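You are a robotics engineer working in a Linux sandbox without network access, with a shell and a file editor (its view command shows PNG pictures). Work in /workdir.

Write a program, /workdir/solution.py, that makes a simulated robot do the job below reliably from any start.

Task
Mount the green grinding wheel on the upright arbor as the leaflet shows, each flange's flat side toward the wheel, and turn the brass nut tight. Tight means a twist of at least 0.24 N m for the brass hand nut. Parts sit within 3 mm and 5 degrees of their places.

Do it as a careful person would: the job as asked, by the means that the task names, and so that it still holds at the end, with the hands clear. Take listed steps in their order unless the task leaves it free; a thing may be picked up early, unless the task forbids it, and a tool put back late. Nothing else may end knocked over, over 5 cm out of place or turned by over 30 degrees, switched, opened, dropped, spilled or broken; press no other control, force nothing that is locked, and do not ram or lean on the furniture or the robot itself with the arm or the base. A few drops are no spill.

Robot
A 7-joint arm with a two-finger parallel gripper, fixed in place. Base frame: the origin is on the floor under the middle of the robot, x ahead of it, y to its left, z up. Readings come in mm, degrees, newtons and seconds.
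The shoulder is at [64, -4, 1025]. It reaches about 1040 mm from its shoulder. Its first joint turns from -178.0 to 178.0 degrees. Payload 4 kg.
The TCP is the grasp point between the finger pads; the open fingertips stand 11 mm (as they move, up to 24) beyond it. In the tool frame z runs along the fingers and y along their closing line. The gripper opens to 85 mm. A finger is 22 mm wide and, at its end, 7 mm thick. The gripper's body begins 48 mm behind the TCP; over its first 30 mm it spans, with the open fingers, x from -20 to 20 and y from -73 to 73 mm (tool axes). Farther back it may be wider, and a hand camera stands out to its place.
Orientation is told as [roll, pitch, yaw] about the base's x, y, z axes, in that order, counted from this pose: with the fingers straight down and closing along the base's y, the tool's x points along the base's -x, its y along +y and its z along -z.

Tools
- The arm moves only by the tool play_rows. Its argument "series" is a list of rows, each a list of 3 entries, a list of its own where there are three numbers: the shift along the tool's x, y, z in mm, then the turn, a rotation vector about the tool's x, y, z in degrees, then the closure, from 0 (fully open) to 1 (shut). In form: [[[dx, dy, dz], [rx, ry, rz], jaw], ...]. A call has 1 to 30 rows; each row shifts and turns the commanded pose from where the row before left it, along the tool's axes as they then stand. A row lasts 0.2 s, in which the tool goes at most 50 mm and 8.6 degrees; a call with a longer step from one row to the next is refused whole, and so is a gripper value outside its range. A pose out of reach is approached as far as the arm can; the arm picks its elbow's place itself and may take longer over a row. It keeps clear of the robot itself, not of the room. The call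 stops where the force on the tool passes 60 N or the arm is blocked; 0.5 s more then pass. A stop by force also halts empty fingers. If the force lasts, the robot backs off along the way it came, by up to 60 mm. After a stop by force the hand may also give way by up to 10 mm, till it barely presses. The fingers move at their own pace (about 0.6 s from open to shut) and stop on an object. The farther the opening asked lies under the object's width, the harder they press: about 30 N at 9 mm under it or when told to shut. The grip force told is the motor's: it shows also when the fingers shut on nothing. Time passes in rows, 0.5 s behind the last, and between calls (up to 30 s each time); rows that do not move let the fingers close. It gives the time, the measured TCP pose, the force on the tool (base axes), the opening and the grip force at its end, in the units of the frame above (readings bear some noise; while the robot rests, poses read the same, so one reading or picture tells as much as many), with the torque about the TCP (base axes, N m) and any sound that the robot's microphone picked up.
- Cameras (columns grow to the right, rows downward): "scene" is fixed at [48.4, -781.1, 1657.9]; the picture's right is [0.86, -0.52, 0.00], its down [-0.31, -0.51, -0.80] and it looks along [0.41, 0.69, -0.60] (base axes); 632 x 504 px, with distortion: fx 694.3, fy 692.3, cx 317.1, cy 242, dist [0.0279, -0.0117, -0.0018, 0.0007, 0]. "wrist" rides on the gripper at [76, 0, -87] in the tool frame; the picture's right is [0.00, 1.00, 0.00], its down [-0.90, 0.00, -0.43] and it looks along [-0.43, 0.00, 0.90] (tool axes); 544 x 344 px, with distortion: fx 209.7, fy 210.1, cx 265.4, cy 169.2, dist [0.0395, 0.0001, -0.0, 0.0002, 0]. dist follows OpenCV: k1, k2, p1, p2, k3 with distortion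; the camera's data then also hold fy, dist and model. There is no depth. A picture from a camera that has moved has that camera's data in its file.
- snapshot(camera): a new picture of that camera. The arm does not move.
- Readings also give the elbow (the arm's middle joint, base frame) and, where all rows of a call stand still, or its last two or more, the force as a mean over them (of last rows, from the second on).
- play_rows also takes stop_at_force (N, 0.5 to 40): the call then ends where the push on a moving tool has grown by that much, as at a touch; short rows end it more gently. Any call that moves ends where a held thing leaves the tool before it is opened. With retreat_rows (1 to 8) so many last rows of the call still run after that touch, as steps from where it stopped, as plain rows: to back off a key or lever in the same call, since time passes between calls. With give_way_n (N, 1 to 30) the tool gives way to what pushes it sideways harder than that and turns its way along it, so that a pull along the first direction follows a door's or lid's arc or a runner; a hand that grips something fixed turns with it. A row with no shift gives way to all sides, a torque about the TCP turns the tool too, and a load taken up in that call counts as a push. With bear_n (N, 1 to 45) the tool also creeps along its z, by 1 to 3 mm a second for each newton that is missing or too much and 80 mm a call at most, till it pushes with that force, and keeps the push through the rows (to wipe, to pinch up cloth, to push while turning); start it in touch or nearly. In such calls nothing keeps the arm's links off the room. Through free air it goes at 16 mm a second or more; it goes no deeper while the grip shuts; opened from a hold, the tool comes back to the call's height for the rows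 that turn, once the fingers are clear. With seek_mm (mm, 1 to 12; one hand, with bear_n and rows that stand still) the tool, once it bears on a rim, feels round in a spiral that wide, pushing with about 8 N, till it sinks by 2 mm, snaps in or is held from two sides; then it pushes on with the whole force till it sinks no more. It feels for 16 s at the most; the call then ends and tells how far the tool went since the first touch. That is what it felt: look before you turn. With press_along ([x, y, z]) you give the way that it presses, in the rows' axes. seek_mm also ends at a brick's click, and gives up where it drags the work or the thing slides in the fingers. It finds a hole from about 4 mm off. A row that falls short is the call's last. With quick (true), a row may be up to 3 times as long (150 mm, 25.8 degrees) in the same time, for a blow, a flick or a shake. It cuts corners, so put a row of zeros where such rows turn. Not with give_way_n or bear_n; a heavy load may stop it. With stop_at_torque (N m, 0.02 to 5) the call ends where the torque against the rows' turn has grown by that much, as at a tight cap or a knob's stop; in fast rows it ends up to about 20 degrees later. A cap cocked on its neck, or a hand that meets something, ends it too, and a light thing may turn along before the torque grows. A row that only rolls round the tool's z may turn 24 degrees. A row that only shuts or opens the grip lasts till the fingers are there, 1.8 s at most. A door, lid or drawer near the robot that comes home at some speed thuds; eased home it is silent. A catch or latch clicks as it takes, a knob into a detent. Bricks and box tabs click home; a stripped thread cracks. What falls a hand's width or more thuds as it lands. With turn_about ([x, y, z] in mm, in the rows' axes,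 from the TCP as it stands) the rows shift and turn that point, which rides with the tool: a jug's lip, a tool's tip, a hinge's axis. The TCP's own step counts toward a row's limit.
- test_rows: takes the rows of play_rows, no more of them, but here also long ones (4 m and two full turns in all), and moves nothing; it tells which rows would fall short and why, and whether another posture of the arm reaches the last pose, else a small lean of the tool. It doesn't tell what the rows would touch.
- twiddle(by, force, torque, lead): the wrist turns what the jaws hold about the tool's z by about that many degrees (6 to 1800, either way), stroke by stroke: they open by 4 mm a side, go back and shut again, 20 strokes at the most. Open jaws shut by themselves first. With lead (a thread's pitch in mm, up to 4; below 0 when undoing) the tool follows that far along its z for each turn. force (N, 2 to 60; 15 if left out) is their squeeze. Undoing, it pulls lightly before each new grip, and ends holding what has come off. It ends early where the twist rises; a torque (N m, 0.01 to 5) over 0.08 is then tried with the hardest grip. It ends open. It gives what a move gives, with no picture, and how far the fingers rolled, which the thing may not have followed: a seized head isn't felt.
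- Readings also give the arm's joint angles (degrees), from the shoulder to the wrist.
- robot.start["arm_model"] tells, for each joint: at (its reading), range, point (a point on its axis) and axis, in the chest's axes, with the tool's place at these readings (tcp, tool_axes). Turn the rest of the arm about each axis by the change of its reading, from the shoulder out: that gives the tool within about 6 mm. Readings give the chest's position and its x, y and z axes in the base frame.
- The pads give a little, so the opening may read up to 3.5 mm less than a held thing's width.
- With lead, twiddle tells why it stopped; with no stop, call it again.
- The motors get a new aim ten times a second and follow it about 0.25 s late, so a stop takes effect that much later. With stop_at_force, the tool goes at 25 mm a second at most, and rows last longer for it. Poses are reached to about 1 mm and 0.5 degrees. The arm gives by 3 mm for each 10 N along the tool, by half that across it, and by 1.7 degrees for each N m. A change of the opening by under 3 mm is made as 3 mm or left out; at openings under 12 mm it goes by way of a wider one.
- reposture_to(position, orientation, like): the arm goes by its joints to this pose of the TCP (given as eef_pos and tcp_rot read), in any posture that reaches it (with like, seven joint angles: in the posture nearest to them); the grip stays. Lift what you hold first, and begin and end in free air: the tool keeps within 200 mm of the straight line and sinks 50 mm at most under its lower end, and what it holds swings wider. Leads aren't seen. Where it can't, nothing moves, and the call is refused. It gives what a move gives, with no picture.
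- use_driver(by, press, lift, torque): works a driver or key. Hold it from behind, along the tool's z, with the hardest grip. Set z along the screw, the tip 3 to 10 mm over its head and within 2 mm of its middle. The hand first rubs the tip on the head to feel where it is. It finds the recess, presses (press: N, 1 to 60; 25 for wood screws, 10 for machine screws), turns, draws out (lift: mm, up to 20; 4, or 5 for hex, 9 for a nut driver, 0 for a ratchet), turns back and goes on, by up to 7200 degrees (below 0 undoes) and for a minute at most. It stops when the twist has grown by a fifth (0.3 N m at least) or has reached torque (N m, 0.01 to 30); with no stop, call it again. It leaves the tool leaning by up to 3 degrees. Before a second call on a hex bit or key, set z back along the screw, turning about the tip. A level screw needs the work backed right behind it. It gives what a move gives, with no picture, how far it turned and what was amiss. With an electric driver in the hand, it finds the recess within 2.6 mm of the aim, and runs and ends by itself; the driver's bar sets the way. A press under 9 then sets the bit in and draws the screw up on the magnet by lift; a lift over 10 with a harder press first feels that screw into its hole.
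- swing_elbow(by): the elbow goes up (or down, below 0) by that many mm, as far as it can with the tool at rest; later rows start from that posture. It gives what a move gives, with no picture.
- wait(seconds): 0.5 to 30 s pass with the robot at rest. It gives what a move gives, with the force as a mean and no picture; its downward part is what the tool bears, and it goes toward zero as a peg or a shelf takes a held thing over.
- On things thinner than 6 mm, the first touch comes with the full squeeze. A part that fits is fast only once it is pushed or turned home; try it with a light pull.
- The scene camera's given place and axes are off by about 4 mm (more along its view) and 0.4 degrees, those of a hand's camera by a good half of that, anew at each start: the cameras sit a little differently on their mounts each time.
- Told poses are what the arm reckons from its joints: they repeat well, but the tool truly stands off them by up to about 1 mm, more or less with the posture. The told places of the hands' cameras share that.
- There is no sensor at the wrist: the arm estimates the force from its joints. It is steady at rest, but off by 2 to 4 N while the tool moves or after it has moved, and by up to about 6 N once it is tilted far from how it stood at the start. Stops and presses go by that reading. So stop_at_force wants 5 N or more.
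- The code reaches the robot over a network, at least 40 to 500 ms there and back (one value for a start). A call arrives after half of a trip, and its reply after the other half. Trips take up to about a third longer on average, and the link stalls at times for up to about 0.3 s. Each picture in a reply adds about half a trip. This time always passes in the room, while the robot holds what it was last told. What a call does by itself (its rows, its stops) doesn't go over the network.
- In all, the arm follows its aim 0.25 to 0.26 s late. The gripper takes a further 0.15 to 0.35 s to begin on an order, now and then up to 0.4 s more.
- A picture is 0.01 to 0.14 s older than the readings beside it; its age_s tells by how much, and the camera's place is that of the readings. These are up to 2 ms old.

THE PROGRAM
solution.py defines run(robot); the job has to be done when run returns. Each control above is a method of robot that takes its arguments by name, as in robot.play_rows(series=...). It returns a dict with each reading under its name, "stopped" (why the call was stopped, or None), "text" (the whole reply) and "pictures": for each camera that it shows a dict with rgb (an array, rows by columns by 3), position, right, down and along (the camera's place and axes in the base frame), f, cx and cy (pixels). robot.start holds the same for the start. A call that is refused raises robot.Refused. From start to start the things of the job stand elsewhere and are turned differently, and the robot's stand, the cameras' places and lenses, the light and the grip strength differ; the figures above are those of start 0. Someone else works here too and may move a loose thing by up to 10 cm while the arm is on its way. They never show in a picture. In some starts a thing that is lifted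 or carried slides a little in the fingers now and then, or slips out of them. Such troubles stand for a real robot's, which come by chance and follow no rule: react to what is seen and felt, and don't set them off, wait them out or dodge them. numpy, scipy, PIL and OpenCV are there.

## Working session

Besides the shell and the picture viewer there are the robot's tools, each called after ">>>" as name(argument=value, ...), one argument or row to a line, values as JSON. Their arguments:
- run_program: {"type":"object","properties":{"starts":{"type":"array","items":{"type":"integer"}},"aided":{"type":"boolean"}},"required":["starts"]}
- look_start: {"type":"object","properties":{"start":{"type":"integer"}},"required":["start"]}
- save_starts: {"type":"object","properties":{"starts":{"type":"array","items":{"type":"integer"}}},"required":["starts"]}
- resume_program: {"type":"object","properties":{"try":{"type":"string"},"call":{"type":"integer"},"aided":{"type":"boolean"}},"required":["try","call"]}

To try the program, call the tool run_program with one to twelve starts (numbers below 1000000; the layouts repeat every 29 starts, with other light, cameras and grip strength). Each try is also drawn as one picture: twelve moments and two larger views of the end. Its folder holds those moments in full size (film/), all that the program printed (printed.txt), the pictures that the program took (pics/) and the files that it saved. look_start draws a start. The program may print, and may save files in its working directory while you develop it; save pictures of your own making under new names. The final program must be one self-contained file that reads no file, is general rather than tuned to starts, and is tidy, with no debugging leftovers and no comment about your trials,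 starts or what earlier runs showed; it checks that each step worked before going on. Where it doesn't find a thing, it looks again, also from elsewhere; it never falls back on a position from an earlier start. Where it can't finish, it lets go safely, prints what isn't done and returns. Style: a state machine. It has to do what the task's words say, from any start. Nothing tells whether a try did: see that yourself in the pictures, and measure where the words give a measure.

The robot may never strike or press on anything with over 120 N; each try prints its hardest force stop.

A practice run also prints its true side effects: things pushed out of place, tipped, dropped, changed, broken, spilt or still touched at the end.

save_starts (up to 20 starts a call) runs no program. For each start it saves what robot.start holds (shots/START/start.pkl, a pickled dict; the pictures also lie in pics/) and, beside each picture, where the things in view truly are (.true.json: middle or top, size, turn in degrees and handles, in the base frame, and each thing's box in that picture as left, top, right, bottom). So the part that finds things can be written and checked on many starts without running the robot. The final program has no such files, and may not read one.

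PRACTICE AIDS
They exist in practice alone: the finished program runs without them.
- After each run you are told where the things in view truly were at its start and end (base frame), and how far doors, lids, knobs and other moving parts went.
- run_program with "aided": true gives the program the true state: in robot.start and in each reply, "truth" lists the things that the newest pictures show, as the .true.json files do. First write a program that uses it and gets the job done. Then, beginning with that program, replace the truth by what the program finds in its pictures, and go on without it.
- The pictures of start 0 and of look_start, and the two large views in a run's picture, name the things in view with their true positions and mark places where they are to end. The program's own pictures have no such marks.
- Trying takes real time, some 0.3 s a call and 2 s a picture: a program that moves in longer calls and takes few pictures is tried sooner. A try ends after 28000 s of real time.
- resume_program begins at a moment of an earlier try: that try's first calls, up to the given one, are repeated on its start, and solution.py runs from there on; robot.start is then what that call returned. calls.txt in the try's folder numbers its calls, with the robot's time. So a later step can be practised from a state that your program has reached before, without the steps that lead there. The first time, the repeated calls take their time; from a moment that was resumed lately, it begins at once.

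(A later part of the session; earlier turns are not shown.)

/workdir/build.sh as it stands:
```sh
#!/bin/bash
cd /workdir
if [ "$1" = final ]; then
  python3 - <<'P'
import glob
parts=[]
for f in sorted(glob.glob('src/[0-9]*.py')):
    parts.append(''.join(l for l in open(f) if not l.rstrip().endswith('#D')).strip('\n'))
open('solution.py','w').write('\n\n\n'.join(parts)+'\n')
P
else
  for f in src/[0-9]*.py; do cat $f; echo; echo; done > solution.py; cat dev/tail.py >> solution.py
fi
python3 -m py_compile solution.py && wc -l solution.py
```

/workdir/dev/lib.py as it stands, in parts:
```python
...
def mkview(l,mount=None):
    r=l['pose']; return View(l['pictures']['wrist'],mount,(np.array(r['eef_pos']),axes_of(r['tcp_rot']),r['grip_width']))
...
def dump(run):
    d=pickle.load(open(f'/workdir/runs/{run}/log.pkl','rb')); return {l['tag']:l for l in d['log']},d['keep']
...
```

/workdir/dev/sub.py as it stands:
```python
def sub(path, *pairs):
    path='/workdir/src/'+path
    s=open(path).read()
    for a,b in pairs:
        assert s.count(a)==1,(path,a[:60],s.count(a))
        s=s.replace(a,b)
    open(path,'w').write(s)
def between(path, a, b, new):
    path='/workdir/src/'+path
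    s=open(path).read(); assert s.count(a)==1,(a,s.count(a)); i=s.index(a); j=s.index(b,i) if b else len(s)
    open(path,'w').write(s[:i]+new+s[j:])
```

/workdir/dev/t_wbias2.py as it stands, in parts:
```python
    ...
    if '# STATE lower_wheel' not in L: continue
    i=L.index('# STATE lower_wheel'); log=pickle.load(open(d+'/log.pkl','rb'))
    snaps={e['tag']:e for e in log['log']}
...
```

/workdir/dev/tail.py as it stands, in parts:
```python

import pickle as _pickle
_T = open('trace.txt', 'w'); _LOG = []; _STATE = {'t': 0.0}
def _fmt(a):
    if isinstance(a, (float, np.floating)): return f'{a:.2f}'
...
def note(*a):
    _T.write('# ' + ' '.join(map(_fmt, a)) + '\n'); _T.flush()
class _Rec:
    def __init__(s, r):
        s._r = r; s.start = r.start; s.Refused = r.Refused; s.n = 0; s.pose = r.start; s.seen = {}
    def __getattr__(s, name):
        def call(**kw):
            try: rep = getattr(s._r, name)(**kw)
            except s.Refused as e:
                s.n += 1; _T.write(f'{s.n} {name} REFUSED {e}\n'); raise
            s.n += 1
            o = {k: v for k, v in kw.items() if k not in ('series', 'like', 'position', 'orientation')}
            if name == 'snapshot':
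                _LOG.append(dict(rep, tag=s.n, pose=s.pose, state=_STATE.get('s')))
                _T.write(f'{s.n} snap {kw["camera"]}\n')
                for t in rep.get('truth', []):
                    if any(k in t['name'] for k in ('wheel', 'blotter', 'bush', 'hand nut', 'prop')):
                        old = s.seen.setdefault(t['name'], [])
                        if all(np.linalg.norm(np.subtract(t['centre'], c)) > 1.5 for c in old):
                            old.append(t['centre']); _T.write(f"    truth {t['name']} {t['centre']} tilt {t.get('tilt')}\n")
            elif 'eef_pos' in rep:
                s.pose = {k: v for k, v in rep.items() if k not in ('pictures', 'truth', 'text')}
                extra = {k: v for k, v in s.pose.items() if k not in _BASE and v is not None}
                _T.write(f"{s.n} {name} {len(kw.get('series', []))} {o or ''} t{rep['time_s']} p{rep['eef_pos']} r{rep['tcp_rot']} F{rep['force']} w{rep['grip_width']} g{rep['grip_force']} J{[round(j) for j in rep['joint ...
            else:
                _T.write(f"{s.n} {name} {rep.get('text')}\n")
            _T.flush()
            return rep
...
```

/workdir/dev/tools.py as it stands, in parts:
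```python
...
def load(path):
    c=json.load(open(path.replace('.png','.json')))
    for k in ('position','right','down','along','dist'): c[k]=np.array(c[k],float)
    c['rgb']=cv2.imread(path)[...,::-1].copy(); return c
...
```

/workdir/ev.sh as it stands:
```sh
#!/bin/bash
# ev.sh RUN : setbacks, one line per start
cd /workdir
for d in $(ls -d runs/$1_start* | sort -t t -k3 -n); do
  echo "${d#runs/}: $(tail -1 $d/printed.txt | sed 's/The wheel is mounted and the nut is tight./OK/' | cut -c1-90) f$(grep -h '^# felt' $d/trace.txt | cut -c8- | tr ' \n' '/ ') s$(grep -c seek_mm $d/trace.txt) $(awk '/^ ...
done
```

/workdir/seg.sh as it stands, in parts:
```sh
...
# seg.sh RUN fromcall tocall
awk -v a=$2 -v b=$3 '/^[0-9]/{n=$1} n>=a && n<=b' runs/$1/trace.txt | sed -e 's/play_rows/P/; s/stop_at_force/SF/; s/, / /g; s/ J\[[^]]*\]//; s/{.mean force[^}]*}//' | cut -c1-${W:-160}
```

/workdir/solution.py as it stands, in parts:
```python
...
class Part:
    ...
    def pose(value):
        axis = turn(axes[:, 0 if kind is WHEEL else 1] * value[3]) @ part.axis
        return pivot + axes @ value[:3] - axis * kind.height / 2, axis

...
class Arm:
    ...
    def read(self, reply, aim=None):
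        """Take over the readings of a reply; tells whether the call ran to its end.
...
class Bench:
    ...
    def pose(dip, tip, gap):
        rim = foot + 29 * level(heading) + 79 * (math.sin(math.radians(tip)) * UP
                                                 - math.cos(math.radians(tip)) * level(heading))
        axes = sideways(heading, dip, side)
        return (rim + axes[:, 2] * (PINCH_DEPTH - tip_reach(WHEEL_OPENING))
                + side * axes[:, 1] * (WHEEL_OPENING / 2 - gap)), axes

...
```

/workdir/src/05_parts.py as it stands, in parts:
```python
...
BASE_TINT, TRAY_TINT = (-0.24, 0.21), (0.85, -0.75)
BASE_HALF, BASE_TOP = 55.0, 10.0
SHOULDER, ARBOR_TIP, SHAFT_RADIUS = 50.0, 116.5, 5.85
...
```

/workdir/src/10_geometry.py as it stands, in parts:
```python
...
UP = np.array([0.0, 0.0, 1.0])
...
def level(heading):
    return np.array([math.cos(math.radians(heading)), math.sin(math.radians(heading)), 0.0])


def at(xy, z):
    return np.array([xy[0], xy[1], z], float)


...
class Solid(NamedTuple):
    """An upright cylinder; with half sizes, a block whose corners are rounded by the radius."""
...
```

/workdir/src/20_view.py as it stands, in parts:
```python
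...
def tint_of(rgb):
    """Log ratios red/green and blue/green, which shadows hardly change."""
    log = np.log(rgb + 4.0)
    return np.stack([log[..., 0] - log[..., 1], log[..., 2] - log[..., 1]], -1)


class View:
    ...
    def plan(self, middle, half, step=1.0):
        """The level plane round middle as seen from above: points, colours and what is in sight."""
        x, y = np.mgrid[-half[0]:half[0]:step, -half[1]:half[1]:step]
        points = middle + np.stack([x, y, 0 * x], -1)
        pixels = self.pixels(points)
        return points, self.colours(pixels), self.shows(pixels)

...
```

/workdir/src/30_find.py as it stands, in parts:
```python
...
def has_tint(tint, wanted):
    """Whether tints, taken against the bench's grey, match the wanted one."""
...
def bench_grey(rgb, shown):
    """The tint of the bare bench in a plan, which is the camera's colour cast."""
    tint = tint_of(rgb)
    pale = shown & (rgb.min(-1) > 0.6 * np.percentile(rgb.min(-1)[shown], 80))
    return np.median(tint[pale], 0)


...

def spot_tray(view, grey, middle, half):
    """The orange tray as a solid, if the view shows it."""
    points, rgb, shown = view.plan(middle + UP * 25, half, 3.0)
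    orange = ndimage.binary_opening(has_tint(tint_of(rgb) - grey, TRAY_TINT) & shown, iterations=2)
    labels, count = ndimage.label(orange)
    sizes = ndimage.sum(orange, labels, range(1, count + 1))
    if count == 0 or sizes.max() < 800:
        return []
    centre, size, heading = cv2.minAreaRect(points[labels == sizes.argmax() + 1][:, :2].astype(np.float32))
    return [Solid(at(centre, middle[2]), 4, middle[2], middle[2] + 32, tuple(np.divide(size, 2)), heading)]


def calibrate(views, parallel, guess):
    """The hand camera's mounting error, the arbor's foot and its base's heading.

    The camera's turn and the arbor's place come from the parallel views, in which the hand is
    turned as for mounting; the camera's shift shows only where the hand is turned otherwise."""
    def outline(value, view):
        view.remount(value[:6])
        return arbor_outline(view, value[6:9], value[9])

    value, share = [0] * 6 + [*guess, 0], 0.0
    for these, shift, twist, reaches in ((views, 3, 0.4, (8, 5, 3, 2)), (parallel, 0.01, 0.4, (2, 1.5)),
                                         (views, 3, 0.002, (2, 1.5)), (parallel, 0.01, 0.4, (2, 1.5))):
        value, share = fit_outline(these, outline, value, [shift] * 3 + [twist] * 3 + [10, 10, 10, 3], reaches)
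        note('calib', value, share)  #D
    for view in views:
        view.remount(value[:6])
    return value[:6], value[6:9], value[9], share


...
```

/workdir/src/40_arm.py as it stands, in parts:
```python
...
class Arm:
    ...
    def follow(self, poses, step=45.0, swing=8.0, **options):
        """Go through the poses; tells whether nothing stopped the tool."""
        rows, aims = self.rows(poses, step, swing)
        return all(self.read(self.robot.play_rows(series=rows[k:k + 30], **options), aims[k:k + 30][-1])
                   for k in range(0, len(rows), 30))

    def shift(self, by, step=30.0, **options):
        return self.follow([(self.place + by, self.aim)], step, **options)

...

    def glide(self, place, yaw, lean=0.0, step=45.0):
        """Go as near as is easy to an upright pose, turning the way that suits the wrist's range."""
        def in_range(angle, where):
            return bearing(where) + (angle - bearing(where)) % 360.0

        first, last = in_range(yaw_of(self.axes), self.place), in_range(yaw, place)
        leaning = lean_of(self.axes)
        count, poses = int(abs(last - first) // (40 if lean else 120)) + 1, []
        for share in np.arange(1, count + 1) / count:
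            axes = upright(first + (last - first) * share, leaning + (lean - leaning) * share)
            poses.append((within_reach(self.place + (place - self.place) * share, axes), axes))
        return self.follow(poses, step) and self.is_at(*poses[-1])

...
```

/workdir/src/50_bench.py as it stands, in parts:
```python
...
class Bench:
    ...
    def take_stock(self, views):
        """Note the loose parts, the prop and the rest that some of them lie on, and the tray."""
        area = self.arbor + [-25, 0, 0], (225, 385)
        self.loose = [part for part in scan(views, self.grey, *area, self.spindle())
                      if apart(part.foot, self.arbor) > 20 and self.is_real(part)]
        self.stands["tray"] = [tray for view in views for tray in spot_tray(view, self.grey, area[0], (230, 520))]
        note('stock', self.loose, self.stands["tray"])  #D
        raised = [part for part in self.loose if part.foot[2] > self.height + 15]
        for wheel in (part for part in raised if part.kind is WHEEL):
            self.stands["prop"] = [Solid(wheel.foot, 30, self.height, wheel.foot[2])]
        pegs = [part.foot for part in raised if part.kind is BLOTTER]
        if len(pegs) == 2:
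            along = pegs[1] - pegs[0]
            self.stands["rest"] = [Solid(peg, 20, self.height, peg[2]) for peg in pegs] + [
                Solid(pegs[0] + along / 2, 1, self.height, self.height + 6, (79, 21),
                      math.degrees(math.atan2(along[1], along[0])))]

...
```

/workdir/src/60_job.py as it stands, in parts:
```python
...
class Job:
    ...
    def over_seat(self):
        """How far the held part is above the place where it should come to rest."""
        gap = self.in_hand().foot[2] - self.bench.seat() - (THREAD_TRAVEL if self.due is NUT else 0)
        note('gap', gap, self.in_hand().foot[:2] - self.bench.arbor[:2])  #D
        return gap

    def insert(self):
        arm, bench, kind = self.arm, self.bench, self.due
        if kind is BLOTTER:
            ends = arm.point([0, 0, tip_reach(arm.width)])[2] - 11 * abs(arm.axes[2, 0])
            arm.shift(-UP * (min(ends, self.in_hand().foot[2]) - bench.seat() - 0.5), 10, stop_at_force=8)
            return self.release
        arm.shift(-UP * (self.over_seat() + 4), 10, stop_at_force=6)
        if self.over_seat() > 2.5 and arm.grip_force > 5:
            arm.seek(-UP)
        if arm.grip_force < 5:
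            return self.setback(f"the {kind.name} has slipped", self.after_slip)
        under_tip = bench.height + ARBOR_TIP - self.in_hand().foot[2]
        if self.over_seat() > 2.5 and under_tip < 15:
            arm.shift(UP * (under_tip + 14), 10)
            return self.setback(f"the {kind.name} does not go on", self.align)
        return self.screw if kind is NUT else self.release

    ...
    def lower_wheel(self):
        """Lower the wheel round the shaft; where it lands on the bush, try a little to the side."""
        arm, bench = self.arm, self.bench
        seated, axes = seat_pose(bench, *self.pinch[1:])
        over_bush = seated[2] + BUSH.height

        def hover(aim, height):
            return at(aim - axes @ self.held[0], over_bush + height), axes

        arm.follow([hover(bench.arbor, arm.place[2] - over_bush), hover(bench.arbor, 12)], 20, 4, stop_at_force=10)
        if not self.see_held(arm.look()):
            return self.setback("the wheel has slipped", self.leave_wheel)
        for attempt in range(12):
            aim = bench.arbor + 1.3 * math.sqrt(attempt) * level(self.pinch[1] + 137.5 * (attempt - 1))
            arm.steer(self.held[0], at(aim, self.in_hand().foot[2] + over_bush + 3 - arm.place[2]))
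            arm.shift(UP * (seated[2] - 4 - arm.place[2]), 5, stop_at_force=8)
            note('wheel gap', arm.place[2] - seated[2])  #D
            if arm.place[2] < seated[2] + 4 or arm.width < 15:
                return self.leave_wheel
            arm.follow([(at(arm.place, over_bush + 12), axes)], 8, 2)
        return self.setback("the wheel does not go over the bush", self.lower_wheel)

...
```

```bash
cd /workdir; for r in 020_start34 020_start45; do awk '/STATE screw/{f=1} /STATE release/{f=0} f' runs/$r/trace.txt | sed -e 's/play_rows/P/; s/, / /g; s/ J\[[^]]*\]//; s/{.mean force[^}]*}//; s/; the commanded.*//' | grep -E "twiddle|torque" | cut -c1-420; done
```

```text
213 twiddle 0 {'by': 720.0 'force': 20 'torque': 0.3 'lead': 1.75} t459.0 p[684.8 80.7 873.9] r[0.2 0.2 89.7] F[0.3 0.2 0.0] w51.2 g0.1 
214 twiddle 0 {'by': 720.0 'force': 20 'torque': 0.3 'lead': 1.75} t518.4 p[685.2 80.0 870.5] r[1.0 0.1 89.7] F[1.2 -0.9 1.4] w51.2 g0.1 
215 twiddle 0 {'by': 720.0 'force': 20 'torque': 0.3 'lead': 1.75} t579.4 p[685.3 80.8 866.8] r[1.7 0.1 89.6] F[0.7 -0.5 -0.5] w51.2 g0.1 
216 twiddle 0 {'by': 320.0 'force': 20 'torque': 0.3 'lead': 1.75} t591.7 p[685.3 80.6 866.9] r[1.0 0.2 75.6] F[0.6 -1.2 0.6] w51.2 g0.1 {'stopped': 'the twist at the wrist rose to the torque asked for' 'mean force': [0.5 -1.2 0.58] 'fingers rolled': 2.0 'strokes': 2}
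220 P 7 {'stop_at_torque': 0.55} t600.4 p[684.8 80.5 866.9] r[0.1 0.1 112.1] F[-1.6 -2.3 0.3] w34.9 g33.2 
224 P 7 {'stop_at_torque': 0.32} t607.1 p[684.4 80.4 867.0] r[0.0 0.1 151.0] F[0.1 -0.3 0.2] w34.4 g32.0 {'stopped': 'stopped in row 5: the torque grew by the amount asked
228 P 7 {'stop_at_torque': 0.55} t613.9 p[684.7 79.8 866.8] r[-0.2 0.0 132.3] F[0.6 -1.6 1.0] w34.0 g32.5 
232 P 7 {'stop_at_torque': 0.32} t619.6 p[684.5 79.9 867.1] r[0.0 0.0 -172.4] F[1.1 -0.7 1.3] w33.6 g32.6 {'stopped': 'stopped in row 2: the torque grew by the amount asked
236 P 6 {'stop_at_torque': 0.55} t626.3 p[684.4 80.0 867.0] r[-0.2 0.0 153.0] F[0.7 -1.1 0.6] w34.0 g31.3 
179 twiddle 0 {'by': 720.0 'force': 20 'torque': 0.3 'lead': 1.75} t419.6 p[684.9 180.1 875.0] r[-0.4 0.1 89.6] F[-0.6 -1.1 0.4] w51.1 g0.1 
180 twiddle 0 {'by': 720.0 'force': 20 'torque': 0.3 'lead': 1.75} t479.9 p[684.5 180.2 870.4] r[-1.1 -0.3 89.3] F[-1.2 1.1 0.2] w51.1 g0.0 
181 twiddle 0 {'by': 720.0 'force': 20 'torque': 0.3 'lead': 1.75} t540.3 p[684.5 181.1 867.4] r[-1.3 -0.2 89.2] F[0.8 -0.9 1.0] w51.1 g0.0 
182 twiddle 0 {'by': 320.0 'force': 20 'torque': 0.3 'lead': 1.75} t552.6 p[684.9 181.0 867.3] r[-0.9 -1.0 73.4] F[0.4 0.3 0.3] w51.1 g0.0 {'stopped': 'the twist at the wrist rose to the torque asked for' 'mean force': [0.37 0.44 0.22] 'fingers rolled': 11.0 'strokes': 2}
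186 P 6 {'stop_at_torque': 0.55} t560.7 p[684.5 181.1 867.3] r[0.0 0.5 112.1] F[-0.9 -0.5 2.5] w34.3 g22.4 
190 P 6 {'stop_at_torque': 0.32} t568.5 p[683.5 182.0 867.3] r[-0.2 -0.1 128.0] F[-0.6 0.9 2.7] w33.9 g21.9 {'stopped': 'stopped in row 6: the torque grew by the amount asked
194 P 6 {'stop_at_torque': 0.55} t574.9 p[683.8 181.0 867.5] r[-0.3 -0.1 131.8] F[-3.1 -2.4 1.4] w33.5 g23.3 
198 P 6 {'stop_at_torque': 0.32} t581.7 p[684.8 180.3 867.7] r[0.2 -0.1 -173.1] F[-1.4 -1.6 1.3] w33.9 g22.7 {'stopped': 'stopped in row 2: the torque grew by the amount asked
202 P 6 {'stop_at_torque': 0.55} t587.9 p[684.6 180.1 868.1] r[-0.3 0.2 152.4] F[-0.4 1.4 1.6] w34.3 g23.6 
```

```bash
cd /workdir; for d in runs/0{16,18,19,20}_start*; do awk -v d=${d#runs/} '/STATE/{s=$3} /held thing left/{l=$0; match(l,/p\[[^]]*\]/); p=substr(l,RSTART,RLENGTH); match(l,/in row [0-9]+/); printf "%s %s of%s %s %s\n", d, s, $3, substr(l,RSTART+3,RLENGTH-3), p; w=1} w&&/truth/{print "      " $0; w=0}' $d/trace.txt; done | paste - - | sed 's/  */ /g; s/\t//; s/\.[0-9]//g; s/,//g' | cut -c1-140
```

```text
016_start10 carry of7 row 7 p[574 -67 907] truth brass hand nut [579 -71 748] tilt 0
018_start22 carry of8 row 4 p[592 432 831] truth wheel flange [635 180 878] tilt 180
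018_start22 carry of8 row 8 p[611 356 890] truth wheel flange [636 179 877] tilt 0
018_start23 carry of4 row 3 p[664 -0 908] truth reducing bush [631 -78 749] tilt 0
019_start15 carry of8 row 6 p[462 325 858] truth wheel flange [474 327 746] tilt 180
019_start29 carry of25 row 14 p[731 88 907] truth reducing bush [724 269 749] tilt 0
019_start29 carry of8 row 4 p[565 173 834] truth brass hand nut [559 173 748] tilt 0
019_start31 carry of8 row 6 p[473 293 858] truth wheel flange [476 295 746] tilt 180
019_start32 carry of11 row 11 p[636 181 907] truth wheel flange [662 67 747] tilt 0
019_start33 carry of8 row 5 p[643 312 836] truth wheel flange [640 312 747] tilt 0
019_start37 carry of8 row 4 p[534 288 832] truth wheel flange [533 287 747] tilt 0
019_start37 carry of7 row 5 p[537 -137 854] truth brass hand nut [685 79 879] tilt 0
020_start34 carry of8 row 6 p[667 343 854] truth wheel flange [670 345 747] tilt 0
020_start34 carry of7 row 5 p[551 -53 856] truth brass hand nut [685 80 872] tilt 1
020_start40 carry of15 row 13 p[747 87 906] truth reducing bush [718 3 749] tilt 0
020_start40 carry of8 row 5 p[632 415 843] truth wheel flange [635 418 747] tilt 0
020_start40 carry of10 row 10 p[734 130 907] truth wheel flange [843 114 747] tilt 0
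020_start40 carry of8 row 5 p[831 112 835] truth wheel flange [840 114 747] tilt 0
```

```bash
cd /workdir/dev; python3 - <<'E'
from sub import *
sub('40_arm.py',("    def glide(self, place",'''    def press_down(self, height, force, step):
        """Go down to a height or until something bears the tool. A stop takes the sideways
        strain off what rubs, so it tries again as long as that gets it further."""
        for _ in range(4):
            before = self.place[2]
            if self.shift(UP * (height - 4 - before), step, stop_at_force=force) or not (
                    height + 2.5 < self.place[2] < before - 1):
                break

    def glide(self, place'''))
sub('60_job.py',
("            arm.shift(UP * (seated[2] - 4 - arm.place[2]), 5, stop_at_force=8)\n","            arm.press_down(seated[2], 8, 5)\n"),
("        arm.shift(-UP * (self.over_seat() + 4), 10, stop_at_force=6)\n","        arm.press_down(arm.place[2] - self.over_seat(), 6, 10)\n"))
E
cd ..; ./build.sh
```

```text
1426 solution.py
```

>>> run_program(
  starts=[49,50,51,52,53,54,55,56,57,58,59,60],
  aided=true,
)

```text
start 49: the program ran to its end; ended at 560 s after 197 calls; force stops 0; side effects: none; picture: runs/021_start49/film.png
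truly, at the start (base frame, mm): wheel flange middle [693.0, 349.0, 746.0], turned -77.0 degrees; paper blotter middle [576.0, 300.0, 758.0], turned -106.0 degrees; reducing bush middle [567.0, -24.0, 749.0], turned -116.0 degrees; green grinding wheel middle [688.0, -60.0, 780.0], turned -115.0 degrees; paper blotter middle [551.0, 214.0, 758.0], turned -106.0 degrees; wheel flange middle [745.0, 271.0, 747.0], turned 74.0 degrees; brass hand nut middle [508.0, -132.0, 748.0], turned 96.0 degrees; orange scrap tray middle [620.0, -225.0, 755.0], turned 0.0 degrees; round wooden prop middle [688.0, -60.0, 755.0], turned -115.0 degrees
truly, at the end (base frame, mm): paper blotter middle [685.0, 130.0, 824.0], turned -90.0 degrees; green grinding wheel middle [685.0, 131.0, 814.0], turned -105.0 degrees; wheel flange middle [685.0, 130.0, 831.0], turned 165.0 degrees; brass hand nut middle [685.0, 130.0, 846.0], turned -138.0 degrees; blotter rest middle [564.0, 257.0, 751.0], turned -106.0 degrees; round wooden prop middle [688.0, -61.0, 755.0], turned -115.0 degrees
The wheel is mounted and the nut is tight.

start 50: the program ran to its end; ended at 472 s after 145 calls; force stops 0; side effects: none; picture: runs/021_start50/film.png
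truly, at the start (base frame, mm): wheel flange middle [635.0, 480.0, 746.0], turned -101.0 degrees; paper blotter middle [496.0, 323.0, 758.0], turned -94.0 degrees; reducing bush middle [611.0, -17.0, 749.0], turned 97.0 degrees; green grinding wheel middle [544.0, 7.0, 780.0], turned -83.0 degrees; paper blotter middle [490.0, 233.0, 758.0], turned -94.0 degrees; wheel flange middle [598.0, 329.0, 747.0], turned 70.0 degrees; brass hand nut middle [646.0, 103.0, 748.0], turned 36.0 degrees; round wooden prop middle [544.0, 7.0, 755.0], turned -83.0 degrees; orange scrap tray middle [570.0, -125.0, 755.0], turned 0.0 degrees
truly, at the end (base frame, mm): wheel flange middle [636.0, 230.0, 796.0], turned -95.0 degrees; paper blotter middle [496.0, 323.0, 758.0], turned -94.0 degrees; reducing bush middle [611.0, -17.0, 749.0], turned 97.0 degrees; green grinding wheel middle [544.0, 7.0, 780.0], turned -83.0 degrees; paper blotter middle [634.0, 230.0, 803.0], turned -93.0 degrees; wheel flange middle [598.0, 329.0, 747.0], turned 70.0 degrees; brass hand nut middle [646.0, 103.0, 748.0], turned 36.0 degrees; round wooden prop middle [544.0, 7.0, 755.0], turned -83.0 degrees; orange scrap tray middle [570.0, -125.0, 755.0], turned 0.0 degrees; blotter rest middle [493.0, 278.0, 751.0], turned -94.0 degrees; arbor leaflet middle [873.0, 297.0, 873.0], turned -70.0 degrees
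Stopped: the hand has no way to the bush. Not mounted: bush, wheel, blotter, upper flange, nut. The nut is not tight.

start 51: the program ran to its end; ended at 556 s after 200 calls; force stops 0; side effects: none; picture: runs/021_start51/film.png
truly, at the start (base frame, mm): wheel flange middle [591.0, 435.0, 746.0], turned -100.0 degrees; paper blotter middle [457.0, 237.0, 758.0], turned -88.0 degrees; reducing bush middle [583.0, 289.0, 749.0], turned -126.0 degrees; green grinding wheel middle [543.0, 16.0, 780.0], turned -65.0 degrees; paper blotter middle [460.0, 147.0, 758.0], turned -88.0 degrees; wheel flange middle [612.0, 358.0, 747.0], turned -159.0 degrees; brass hand nut middle [526.0, 377.0, 748.0], turned 8.0 degrees
truly, at the end (base frame, mm): paper blotter middle [635.0, 179.0, 824.0], turned -95.0 degrees; green grinding wheel middle [636.0, 179.0, 814.0], turned -71.0 degrees; wheel flange middle [635.0, 180.0, 831.0], turned -179.0 degrees; brass hand nut middle [635.0, 180.0, 846.0], turned -37.0 degrees; blotter rest middle [459.0, 192.0, 751.0], turned -88.0 degrees; round wooden prop middle [544.0, 16.0, 755.0], turned -65.0 degrees; arbor leaflet middle [813.0, 196.0, 873.0], turned -79.0 degrees
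The wheel is mounted and the nut is tight.

start 52: the program ran to its end; ended at 571 s after 198 calls; force stops 0; side effects: none; picture: runs/021_start52/film.png
truly, at the start (base frame, mm): wheel flange middle [584.0, 250.0, 746.0], turned -94.0 degrees; paper blotter middle [538.0, 10.0, 758.0], turned -97.0 degrees; reducing bush middle [620.0, -68.0, 749.0], turned -162.0 degrees; green grinding wheel middle [680.0, -175.0, 780.0], turned -106.0 degrees; paper blotter middle [527.0, -79.0, 758.0], turned -97.0 degrees; wheel flange middle [748.0, 170.0, 747.0], turned 74.0 degrees; brass hand nut middle [541.0, -206.0, 748.0], turned 171.0 degrees; clamp plate middle [525.0, -475.0, 744.0], turned -90.0 degrees; orange scrap tray middle [620.0, -325.0, 755.0], turned 0.0 degrees
truly, at the end (base frame, mm): paper blotter middle [685.0, 31.0, 824.0], turned -87.0 degrees; green grinding wheel middle [686.0, 30.0, 814.0], turned -97.0 degrees; wheel flange middle [685.0, 29.0, 831.0], turned 178.0 degrees; brass hand nut middle [685.0, 30.0, 846.0], turned 142.0 degrees; blotter rest middle [533.0, -34.0, 751.0], turned -97.0 degrees; round wooden prop middle [680.0, -175.0, 755.0], turned -106.0 degrees
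The wheel is mounted and the nut is tight.

start 53: the program ran to its end; ended at 626 s after 218 calls; force stops 0; side effects: none; picture: runs/021_start53/film.png
truly, at the start (base frame, mm): wheel flange middle [536.0, 342.0, 746.0], turned -124.0 degrees; paper blotter middle [491.0, 196.0, 758.0], turned -97.0 degrees; reducing bush middle [678.0, 87.0, 749.0], turned -24.0 degrees; green grinding wheel middle [445.0, -74.0, 780.0], turned -97.0 degrees; paper blotter middle [481.0, 107.0, 758.0], turned -97.0 degrees; wheel flange middle [434.0, 334.0, 747.0], turned -169.0 degrees; brass hand nut middle [680.0, -64.0, 748.0], turned -44.0 degrees; blotter rest middle [486.0, 151.0, 751.0], turned -97.0 degrees; round wooden prop middle [445.0, -74.0, 755.0], turned -97.0 degrees; arbor leaflet middle [818.0, 181.0, 873.0], turned -90.0 degrees
truly, at the end (base frame, mm): paper blotter middle [585.0, 80.0, 824.0], turned -92.0 degrees; green grinding wheel middle [585.0, 80.0, 814.0], turned -98.0 degrees; wheel flange middle [585.0, 80.0, 831.0], turned 162.0 degrees; brass hand nut middle [585.0, 80.0, 846.0], turned -51.0 degrees; blotter rest middle [486.0, 151.0, 751.0], turned -97.0 degrees; round wooden prop middle [446.0, -73.0, 755.0], turned -97.0 degrees; arbor leaflet middle [818.0, 181.0, 873.0], turned -90.0 degrees
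The wheel is mounted and the nut is tight.

start 54: the program ran to its end; ended at 643 s after 212 calls; force stops 0; side effects: none; picture: runs/021_start54/film.png
truly, at the start (base frame, mm): wheel flange middle [500.0, 277.0, 746.0], turned -72.0 degrees; paper blotter middle [463.0, 97.0, 758.0], turned -97.0 degrees; reducing bush middle [651.0, 147.0, 749.0], turned -141.0 degrees; green grinding wheel middle [566.0, -181.0, 780.0], turned -56.0 degrees; paper blotter middle [452.0, 8.0, 758.0], turned -97.0 degrees; wheel flange middle [665.0, 230.0, 747.0], turned -78.0 degrees; brass hand nut middle [618.0, -59.0, 748.0], turned 42.0 degrees
truly, at the end (base frame, mm): paper blotter middle [635.0, 30.0, 824.0], turned -90.0 degrees; green grinding wheel middle [635.0, 30.0, 814.0], turned -52.0 degrees; wheel flange middle [635.0, 30.0, 831.0], turned 35.0 degrees; brass hand nut middle [635.0, 30.0, 846.0], turned 32.0 degrees; blotter rest middle [457.0, 52.0, 751.0], turned -97.0 degrees; round wooden prop middle [566.0, -182.0, 755.0], turned -56.0 degrees
The wheel is mounted and the nut is tight.

start 55: the program ran to its end; ended at 645 s after 215 calls; force stops 0; side effects: none; picture: runs/021_start55/film.png
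truly, at the start (base frame, mm): 
truly, at the end (base frame, mm): paper blotter middle [585.0, 129.0, 824.0], turned 89.0 degrees; green grinding wheel middle [586.0, 130.0, 814.0], turned -51.0 degrees; wheel flange middle [585.0, 130.0, 831.0], turned 53.0 degrees; brass hand nut middle [585.0, 130.0, 846.0], turned -168.0 degrees; blotter rest middle [438.0, 141.0, 751.0], turned -65.0 degrees; round wooden prop middle [581.0, -34.0, 755.0], turned -65.0 degrees; arbor leaflet middle [815.0, 86.0, 873.0], turned -99.0 degrees
The wheel is mounted and the nut is tight.

start 56: the program ran to its end; ended at 571 s after 198 calls; force stops 0; side effects: none; picture: runs/021_start56/film.png
truly, at the start (base frame, mm): wheel flange middle [514.0, 377.0, 746.0], turned -102.0 degrees; paper blotter middle [454.0, 246.0, 758.0], turned -70.0 degrees; reducing bush middle [491.0, -21.0, 749.0], turned 2.0 degrees; green grinding wheel middle [549.0, -52.0, 780.0], turned -89.0 degrees; paper blotter middle [485.0, 162.0, 758.0], turned -70.0 degrees; wheel flange middle [552.0, 489.0, 747.0], turned -164.0 degrees; brass hand nut middle [614.0, 348.0, 748.0], turned 36.0 degrees; blotter rest middle [470.0, 204.0, 751.0], turned -70.0 degrees; round wooden prop middle [549.0, -52.0, 755.0], turned -89.0 degrees; arbor leaflet middle [812.0, 131.0, 873.0], turned -93.0 degrees
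truly, at the end (base frame, mm): paper blotter middle [635.0, 180.0, 824.0], turned -89.0 degrees; green grinding wheel middle [636.0, 180.0, 814.0], turned -90.0 degrees; wheel flange middle [635.0, 180.0, 831.0], turned 149.0 degrees; brass hand nut middle [635.0, 180.0, 846.0], turned 0.0 degrees; blotter rest middle [470.0, 204.0, 751.0], turned -70.0 degrees; round wooden prop middle [550.0, -52.0, 755.0], turned -90.0 degrees; arbor leaflet middle [812.0, 131.0, 873.0], turned -93.0 degrees
The wheel is mounted and the nut is tight.

start 57: the program ran to its end; ended at 544 s after 197 calls; force stops 0; side effects: none; picture: runs/021_start57/film.png
truly, at the start (base frame, mm): wheel flange middle [540.0, 359.0, 746.0], turned -112.0 degrees; paper blotter middle [510.0, 273.0, 758.0], turned -93.0 degrees; reducing bush middle [425.0, 214.0, 749.0], turned -117.0 degrees; green grinding wheel middle [538.0, 27.0, 780.0], turned -108.0 degrees; paper blotter middle [506.0, 183.0, 758.0], turned -93.0 degrees; wheel flange middle [497.0, 442.0, 747.0], turned 156.0 degrees; brass hand nut middle [692.0, 325.0, 748.0], turned 106.0 degrees; round wooden prop middle [538.0, 27.0, 755.0], turned -108.0 degrees; blotter rest middle [508.0, 228.0, 751.0], turned -93.0 degrees; orange scrap tray middle [570.0, -175.0, 755.0], turned 0.0 degrees
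truly, at the end (base frame, mm): paper blotter middle [635.0, 180.0, 824.0], turned -95.0 degrees; green grinding wheel middle [635.0, 181.0, 814.0], turned -110.0 degrees; wheel flange middle [635.0, 180.0, 831.0], turned 124.0 degrees; brass hand nut middle [635.0, 180.0, 846.0], turned 180.0 degrees; blotter rest middle [508.0, 228.0, 751.0], turned -93.0 degrees; round wooden prop middle [539.0, 28.0, 755.0], turned -108.0 degrees
The wheel is mounted and the nut is tight.

start 58: the program ran to its end; ended at 579 s after 192 calls; force stops 0; side effects: none; picture: runs/021_start58/film.png
truly, at the start (base frame, mm): wheel flange middle [691.0, 213.0, 746.0], turned -96.0 degrees; paper blotter middle [585.0, 100.0, 758.0], turned -90.0 degrees; reducing bush middle [724.0, 149.0, 749.0], turned 167.0 degrees; green grinding wheel middle [669.0, -155.0, 780.0], turned -85.0 degrees; paper blotter middle [585.0, 10.0, 758.0], turned -90.0 degrees; wheel flange middle [580.0, -75.0, 747.0], turned -1.0 degrees; brass hand nut middle [565.0, 172.0, 748.0], turned -93.0 degrees
truly, at the end (base frame, mm): paper blotter middle [735.0, 30.0, 824.0], turned -88.0 degrees; green grinding wheel middle [736.0, 29.0, 814.0], turned -150.0 degrees; wheel flange middle [735.0, 30.0, 831.0], turned 19.0 degrees; brass hand nut middle [735.0, 30.0, 846.0], turned -118.0 degrees; blotter rest middle [585.0, 55.0, 751.0], turned -90.0 degrees; round wooden prop middle [670.0, -154.0, 755.0], turned -84.0 degrees
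The wheel is mounted and the nut is tight.

start 59: the program ran to its end; ended at 696 s after 209 calls; force stops 0; side effects: none; picture: runs/021_start59/film.png
truly, at the start (base frame, mm): wheel flange middle [450.0, 301.0, 746.0], turned -99.0 degrees; paper blotter middle [428.0, 147.0, 758.0], turned -84.0 degrees; reducing bush middle [583.0, -43.0, 749.0], turned -159.0 degrees; green grinding wheel middle [501.0, -82.0, 780.0], turned -99.0 degrees; paper blotter middle [437.0, 57.0, 758.0], turned -84.0 degrees; wheel flange middle [552.0, 331.0, 747.0], turned -176.0 degrees; brass hand nut middle [502.0, 149.0, 748.0], turned 152.0 degrees; round wooden prop middle [501.0, -82.0, 755.0], turned -99.0 degrees; orange scrap tray middle [520.0, -275.0, 755.0], turned 0.0 degrees; blotter rest middle [432.0, 102.0, 751.0], turned -84.0 degrees
truly, at the end (base frame, mm): paper blotter middle [585.0, 80.0, 824.0], turned -93.0 degrees; green grinding wheel middle [586.0, 80.0, 814.0], turned -94.0 degrees; wheel flange middle [585.0, 80.0, 831.0], turned 163.0 degrees; brass hand nut middle [585.0, 80.0, 846.0], turned -71.0 degrees; blotter rest middle [432.0, 102.0, 751.0], turned -84.0 degrees; round wooden prop middle [501.0, -82.0, 755.0], turned -99.0 degrees; arbor leaflet middle [777.0, 120.0, 873.0], turned -81.0 degrees
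The wheel is mounted and the nut is tight.

start 60: the program ran to its end; ended at 567 s after 196 calls; force stops 0; side effects: none; picture: runs/021_start60/film.png
truly, at the start (base frame, mm): wheel flange middle [473.0, 294.0, 746.0], turned -92.0 degrees; paper blotter middle [447.0, 97.0, 758.0], turned -112.0 degrees; reducing bush middle [610.0, 181.0, 749.0], turned -165.0 degrees; green grinding wheel middle [546.0, -141.0, 780.0], turned -87.0 degrees; paper blotter middle [414.0, 13.0, 758.0], turned -112.0 degrees; wheel flange middle [485.0, 225.0, 747.0], turned -90.0 degrees; brass hand nut middle [666.0, 269.0, 748.0], turned -36.0 degrees; blotter rest middle [430.0, 55.0, 751.0], turned -112.0 degrees
truly, at the end (base frame, mm): paper blotter middle [585.0, 80.0, 824.0], turned -88.0 degrees; green grinding wheel middle [585.0, 80.0, 814.0], turned -68.0 degrees; wheel flange middle [585.0, 80.0, 831.0], turned -104.0 degrees; brass hand nut middle [585.0, 80.0, 846.0], turned 39.0 degrees; blotter rest middle [430.0, 55.0, 751.0], turned -112.0 degrees; round wooden prop middle [546.0, -141.0, 755.0], turned -87.0 degrees; arbor leaflet middle [824.0, 25.0, 873.0], turned -96.0 degrees
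The wheel is mounted and the nut is tight.
```

```bash
cd /workdir; W=200 ./ev.sh 021; grep -h "grasp cost" runs/021_start50/trace.txt | tr '\n' ' '; grep -h "# stock" runs/021_start50/trace.txt | head -1 | cut -c1-900;  for d in runs/021_start*; do echo -n "$(grep -h 'wheel gap' $d/trace.txt | cut -c13- | tr '\n' ' ')| "; done; echo; cat runs/0{18,19,20,21}_start*/trace.txt | grep "grasp cost" | awk '{print int($4)}' | sort -n | tail -32 | tr '\n' ' '; ls runs/021_start50/pics | head -20 | tr '\n' ' '; cat dev/t_grasp.py
```

```text
021_start49: OK f5/4  s0 
021_start50: Stopped: the hand has no way to the bush. Not mounted: bush, wheel, blotter, upper flange, f s0 [64 hand has no way to the bush][74 hand has no way to the bush][84 hand has no way to the bush][94 hand has no way to the bush][104 hand has no way to the bush][114 hand has no way to the bush][124 h
021_start51: OK f2/5  s0 
021_start52: OK f4/4  s0 
021_start53: OK f2/5  s0 [158 nut has been moved]
021_start54: OK f2/4  s0 [29 lower flange has been moved]
021_start55: OK f2/5  s1 [137 upper flange has been moved]
021_start56: OK f2/4  s0 
021_start57: OK f3/4  s0 
021_start58: OK f2/4  s0 
021_start59: OK f3/4  s0 [29 lower flange has been moved]
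021_start60: OK f4/4  s0 
# grasp cost 41.80 44 -10 # grasp cost 1.08 60 0 # grasp cost 6342.77 292 25 # grasp cost 6565.70 164 -5 # grasp cost 6791.32 164 -5 # grasp cost 5113.73 116 -20 # grasp cost 6536.94 164 -5 # grasp cost 6841.58 164 -5 # grasp cost 6724.35 164 -10 # grasp cost 4884.25 116 -20 # grasp cost 5221.03 116 -20 # stock (<blotter [490.58 233.97 759.05] q0.94> <blotter [496.64 323.75 759.05] q0.92> <lower flange [634.01 480.63 741.05] q0.84> <nut [646.48 105.17 741.06] q0.81> <wheel [545.73 9.70 771.04] q0.78> <upper flange [597.63 329.10 741.06] q0.78> <bush [612.38 -15.44 741.04] q0.78>) (([572.57 -98.60 741.05] 4 741.05 773.05 (123.23 54.88) 1.06) ([556.22 -116.66 741.05] 4 741.05 773.05 (107.44 57.77) 1.15) ([571.32 -121.77 741.05] 4 741.05 773.05 (124.90 53.56) 0.88) ([571.12 -87.71 741.05] 4 741.05 773.05 (15.00 124.50) 90.00))
0.45 | | 1.42 | -1.70 | -0.86 | -1.05 | -0.79 | -1.49 | -1.07 | -1.20 | -1.44 | -0.94 | 
57 66 68 74 82 85 102 105 128 128 129 130 132 134 135 135 137 155 234 270 325 1143 1571 4884 5113 5221 6342 6536 6565 6724 6791 6841 000_scene.json 000_scene.png 000_wrist.json 000_wrist.png 003_scene.json 003_scene.png 005_wrist.json 005_wrist.png 008_wrist.json 008_wrist.png 010_wrist.json 010_wrist.png 012_wrist.json 012_wrist.png 015_wrist.json 015_wrist.png 017_wrist.json 017_wrist.png 019_wrist.json 019_wrist.png from t_plan import *
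import builtins
g=globals(); 
import lib
rec=[]
lib.note=lambda *a: rec.append(a)
for s in range(29):
    if s==26: continue
    A,P=layout(s); b=Bench(A,0,None); b.loose=P[:]; out=''
    pegs=[p.foot for p in P if p.kind is BLOTTER]
    if len(pegs)==2:
        along=pegs[1]-pegs[0]; b.stands['rest']=[Solid(peg,20,740,peg[2]) for peg in pegs]+[Solid(pegs[0]+along/2,1,740,746,(79,21),math.degrees(math.atan2(along[1],along[0])))]
    t=time.time()
    for k in LEAFLET_ORDER:
        p=next((p for p in b.loose if p.kind is k),None)
        if p:
            if k is WHEEL: b.stands['prop']=[Solid(p.foot,30,740,770)]
            else:
                c=b.best_grasp(p); out+=' %s %.0f/%d/%d'%(k.name[:2],*rec[-1][1:])
            b.loose.remove(p)
        b.stack.append(Part(k,at(A,b.seat()),UP))
    print(s,out,'%.1fs'%(time.time()-t))
```

```bash
cd /workdir/dev; cat > t_50.py <<'E'
from lib import *
log,keep=dump('021_start50'); mount,arbor,heading=keep['cal']
hi=[mkview(l,mount) for l in log.values() if l['state']=='measure_arbor'][:5]
grey=bench_grey(*hi[2].plan(arbor-[60,0,0],(150,300),3.0)[1:])
ims=[]
for v in hi[2:]:
    pts,rgb,shown=v.plan(at((570,-70),arbor[2]+25),(160,160),.75)
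    im=np.ascontiguousarray(np.clip(rgb[...,::-1]*shown[...,None],0,255).astype(np.uint8))
    for s in spot_tray(v,grey,arbor+[-25,0,0],(230,520)):
        c=[s.middle+a*s.half[0]*level(s.heading)+b*s.half[1]*level(s.heading+90) for a,b in ((1,1),(1,-1),(-1,-1),(-1,1))]
        c=np.array([((q[1]+230)/.75,(q[0]-410)/.75) for q in c]).astype(np.int32); cv2.polylines(im,[c],True,(0,255,0),1)
    ims.append(im)
cv2.imwrite('/workdir/pics/t50.png',np.hstack(ims))
print([t for l in log.values() for t in l.get('truth',[]) if 'tray' in t['name']][0])
E
python3 t_50.py
```

```text
{'name': 'orange scrap tray', 'centre': [570.0, -125.0, 755.0], 'size': [250.0, 100.0, 30.0], 'yaw': 0.0, 'tilt': 0, 'foot_top_z': [740.0, 770.0]}
```

View /workdir/pics/t50.png

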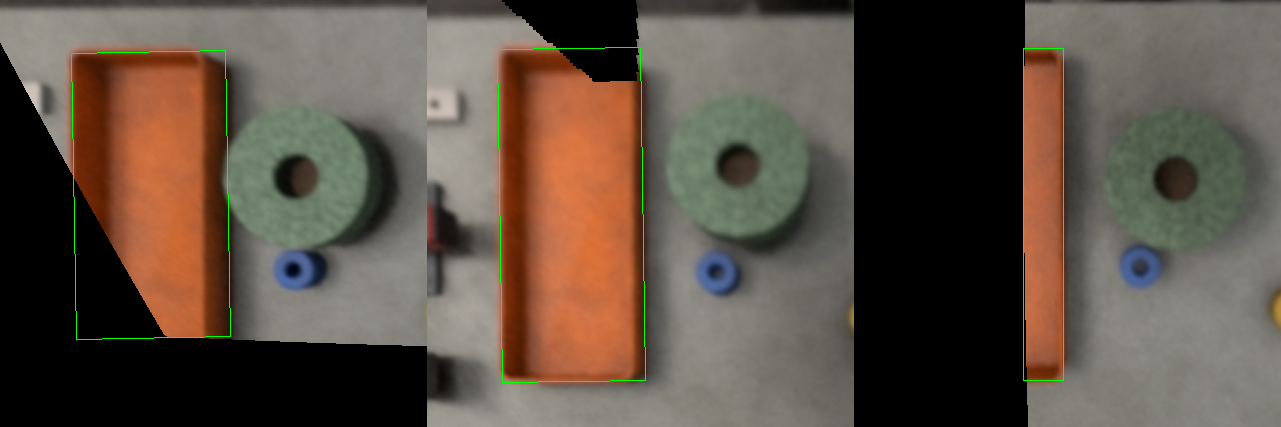

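```bash
cd /workdir/dev; python3 - <<'E'
from sub import *
between('30_find.py','def spot_tray','def calibrate','''def spot_tray(views, grey, middle, half):
    """The orange tray as a solid: what all views that show it agree on at the height of its rim."""
    seen, orange = False, True
    for view in views:
        points, rgb, shown = view.plan(middle + UP * TRAY_HEIGHT, half, 3.0)
        seen, orange = seen | shown, orange & (has_tint(tint_of(rgb) - grey, TRAY_TINT) | ~shown)
    labels, count = ndimage.label(ndimage.binary_opening(orange & seen, iterations=2))
    sizes = np.bincount(labels.ravel())[1:]
    if count == 0 or sizes.max() < 800:
        return []
    centre, size, heading = cv2.minAreaRect(points[labels == sizes.argmax() + 1][:, :2].astype(np.float32))
    return [Solid(at(centre, middle[2]), 4, middle[2], middle[2] + TRAY_HEIGHT + 2, tuple(np.divide(size, 2)), heading)]


''')
sub('05_parts.py',("BASE_HALF, BASE_TOP = 55.0, 10.0","BASE_HALF, BASE_TOP, TRAY_HEIGHT = 55.0, 10.0, 30.0"))
sub('50_bench.py',("[tray for view in views for tray in spot_tray(view, self.grey, area[0], (230, 520))]","spot_tray(views, self.grey, area[0], (230, 520))"))
E
cat > t_tray.py <<'E'
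from lib import *
for d in sorted(glob.glob('/workdir/runs/02[01]_start*'))+sorted(glob.glob('/workdir/runs/019_start*')):
    log,keep=dump(d.split('/')[-1]); mount,arbor,heading=keep['cal']
    hi=[mkview(l,mount) for l in log.values() if l['state']=='measure_arbor'][:5]
    grey=bench_grey(*hi[2].plan(arbor-[60,0,0],(150,300),3.0)[1:])
    T=[t for l in log.values() for t in l.get('truth',[]) if 'tray' in t['name']]
    s=spot_tray(hi,grey,arbor+[-25,0,0],(230,520))
    if not s or not T: print(d[-7:],'none',len(s),len(T),end='; '); continue
    s=s[0]; c=np.array([s.middle+a*s.half[0]*level(s.heading)+b*s.half[1]*level(s.heading+90) for a,b in ((1,1),(1,-1),(-1,-1),(-1,1))])[:,:2]-T[0]['centre'][:2]
    print(np.round([*c.min(0),*c.max(0)]).astype(int),end=' ')
E
python3 t_tray.py; cd ..; grep -H -E "grasp cost (1[0-9]{3}|[23][0-9]{2})\." runs/0{18,19,20}_start*/trace.txt
```

```text
start34 none 0 43; [-116  -50  121    4] [-120  -15  120   51] [-120  -48  123   54] [-112  -26  122   52] [-111  -19  120   53] start43 none 0 31; [-121  -14  122   52] [-115   -5  122   52] start46 none 0 33; [-113  -45  121   51] [-121  -40  122   50] [-111  -13  120   53] [-117  -20  123   52] [-125  -47  118   52] start52 none 0 33; start53 none 0 36; [-108  -30  123   51] [-110  -16  118   50] [-112   -2  119   52] [-120  -33  120   51] [-109  -38  122   52] [-122  -49  121   50] [-121  -48  125    0] [-120  -47  123   52] [-118  -31  122   50] [-108  -24  123   51] [-105  -49  123   50] start27 none 0 33; start29 none 0 39; [-113  -35  121   49] start31 none 0 34; [-117   -8  126   52] [-121  -37  116   50] start34 none 0 33; [-109  -44  122   52] runs/019_start16/trace.txt:# grasp cost 1143.24 92 0
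runs/020_start40/trace.txt:# grasp cost 270.41 164 15
runs/020_start40/trace.txt:# grasp cost 325.36 164 15
```

```bash
cd /workdir/dev; python3 - <<'E'
from sub import *
between('30_find.py','def spot_tray','    sizes = np.bincount','''def spot_tray(views, grey, middle, half):
    """The orange tray as a solid; its ground plan looks orange at the heights of both its foot and its rim."""
    tray = False
    for view in views:
        orange = True
        for height in (0, TRAY_HEIGHT):
            points, rgb, shown = view.plan(middle + UP * height, half, 3.0)
            orange = orange & has_tint(tint_of(rgb) - grey, TRAY_TINT) & shown
        tray = tray | orange
    labels, count = ndimage.label(ndimage.binary_opening(tray, iterations=2))
''')
E
python3 t_tray.py
```

```text
[-125  -47  121   49] [-125  -50  124   46] [-123  -48  123   48] [-123  -54  123   45] [-124  -47  122   49] [-123  -46  123   50] [-123  -48  123   48] [-124  -47  122   49] [-121  -47  122   49] [-120  -47  123   49] [-125  -54  124   48] [-121  -49  125   47] [-124  -49  128   56] [-120  -47  126   49] [-128  -53  127   46] [-120  -48  123   48] [-121  -50  122   46] [-123  -45  123   48] [-122  -49  124   47] [-124  -47  122   49] [-123  -48  126   48] [-124  -47  125   49] [-125  -58  121   44] [-121  -48  122   48] [-120  -47  123   49] [-121  -52  125   47] [-120  -48  126   48] [-120  -55  126   47] [-126  -49  120   47] [-122  -47  124   49] [-125  -50  121   46] [-123  -49  123   48] [-120  -47  126   49] [-127  -46  122   47] [-122  -50  125   50] [-121  -56  122   49] 
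```

```bash
cd /workdir; python3 - <<'E'
s=open('dev/tail.py').read()
s=s.replace("""        def call(**kw):
""","""        def call(**kw):
            if _DROP and name == 'play_rows' and _STATE.get('s') == 'carry' and s.pose['grip_force'] > .7:
                kind = _STATE['picks'][-1][0] if _STATE.get('picks') else ''
                rows = kw['series']; lifting = abs(rows[0][0][2]) > 10
                if kind in _DROP and s.drops.get(kind, 0) < _MOST and s.rng.random() < (_PL if lifting else _PC):
                    s.drops[kind] = s.drops.get(kind, 0) + 1
                    k = max(0, int(s.rng.integers(len(rows))) - 1); jaw = max(0, 1 - (s.pose['grip_width'] + 5) / 85)
                    kw['series'] = ([[r[0], r[1], jaw if i >= k else r[2]] for i, r in enumerate(rows)] + [[[0, 0, 0], [0, 0, 0], jaw]] * 2)[:29] + [[[0, 0, 0], [0, 0, 0], rows[0][2]]]
                    note('DROP', kind, 'lift' if lifting else 'carry', k, len(rows)); s.seen = {k: v[:] for k, v in s.seen.items()}
""")
s=s.replace("s.seen = {}\n","s.seen = {}; s.drops = {}; s.rng = np.random.default_rng(int(abs(r.start['eef_pos'][0] * 1000 + r.start['joint angles'][0] * 77)) + _SEED)\n",1)
s=s.replace("import pickle as _pickle\n","import pickle as _pickle\nexec(\"@@DEV@@\")\n")
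open('dev/tail.py','w').write(s)
b=open('build.sh').read()
b=b.replace("cat dev/tail.py >> solution.py","sed \"s/@@DEV@@/_DROP=(); _MOST=2; _PL=0; _PC=.8; _SEED=0; $1/\" dev/tail.py >> solution.py")
open('build.sh','w').write(b)
E
./build.sh "_DROP=('lower flange','upper flange','bush','nut'); _MOST=3"; grep -n "^exec" solution.py
cat > drops.sh <<'E'
#!/bin/bash
# drops.sh RUN : outcome of each injected or natural drop
cd /workdir/dev; python3 - "$@" <<'P'
import sys,glob,re,pickle,numpy as np
N={'lower flange':'wheel flange','upper flange':'wheel flange','bush':'reducing bush','nut':'brass hand nut','blotter':'paper blotter','wheel':'green grinding wheel'}
for d in sorted(glob.glob(f'/workdir/runs/{sys.argv[1]}_start*')):
    L=open(d+'/trace.txt').read().split('\n'); D=pickle.load(open(d+'/log.pkl','rb')); log=D['log']; A=D['keep']['cal'][1]
    n=0; out=[]
    for l in L:
        if re.match(r'\d+ ',l): n=int(l.split()[0])
        m=re.match(r'# SETBACK the (.*) has slipped',l)
        if m:
            kind=m.group(1); later=[e for e in log if e['tag']>n][:8]; before=[t['centre'] for e in log if e['tag']<=n for t in e.get('truth',[]) if t['name']==N[kind]]
            T=[t for e in later for t in e.get('truth',[]) if t['name']==N[kind]]
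            new=[t for t in T if all(np.linalg.norm(np.subtract(t['centre'],c))>1.5 for c in before)] or T[:1]
            out.append(f"{n}:{kind[:5]}"+(f"({new[-1]['centre'][0]-A[0]:.0f},{new[-1]['centre'][1]-A[1]:.0f},{new[-1]['centre'][2]-740:.0f})t{new[-1].get('tilt')}" if new else '(gone)'))
    print(d[14:],open(d+'/printed.txt').read().strip().split('\n')[-1].replace('The wheel is mounted and the nut is tight.','OK').split('. Not')[0][:60],' '.join(out))
P
E
chmod +x drops.sh; ./drops.sh 020 | grep :
```

```text
1440 solution.py
1389:exec("_DROP=(); _MOST=2; _PL=0; _PC=.8; _SEED=0; _DROP=('lower flange','upper flange','bush','nut'); _MOST=3")
020_start34 OK 138:upper(-14,264,7)t0 179:nut(-132,-135,8)t0
020_start40 OK 89:bush(-18,-127,9)t0 174:upper(-101,288,7)t0 197:upper(107,-16,7)t0 218:upper(104,-16,7)t0
```

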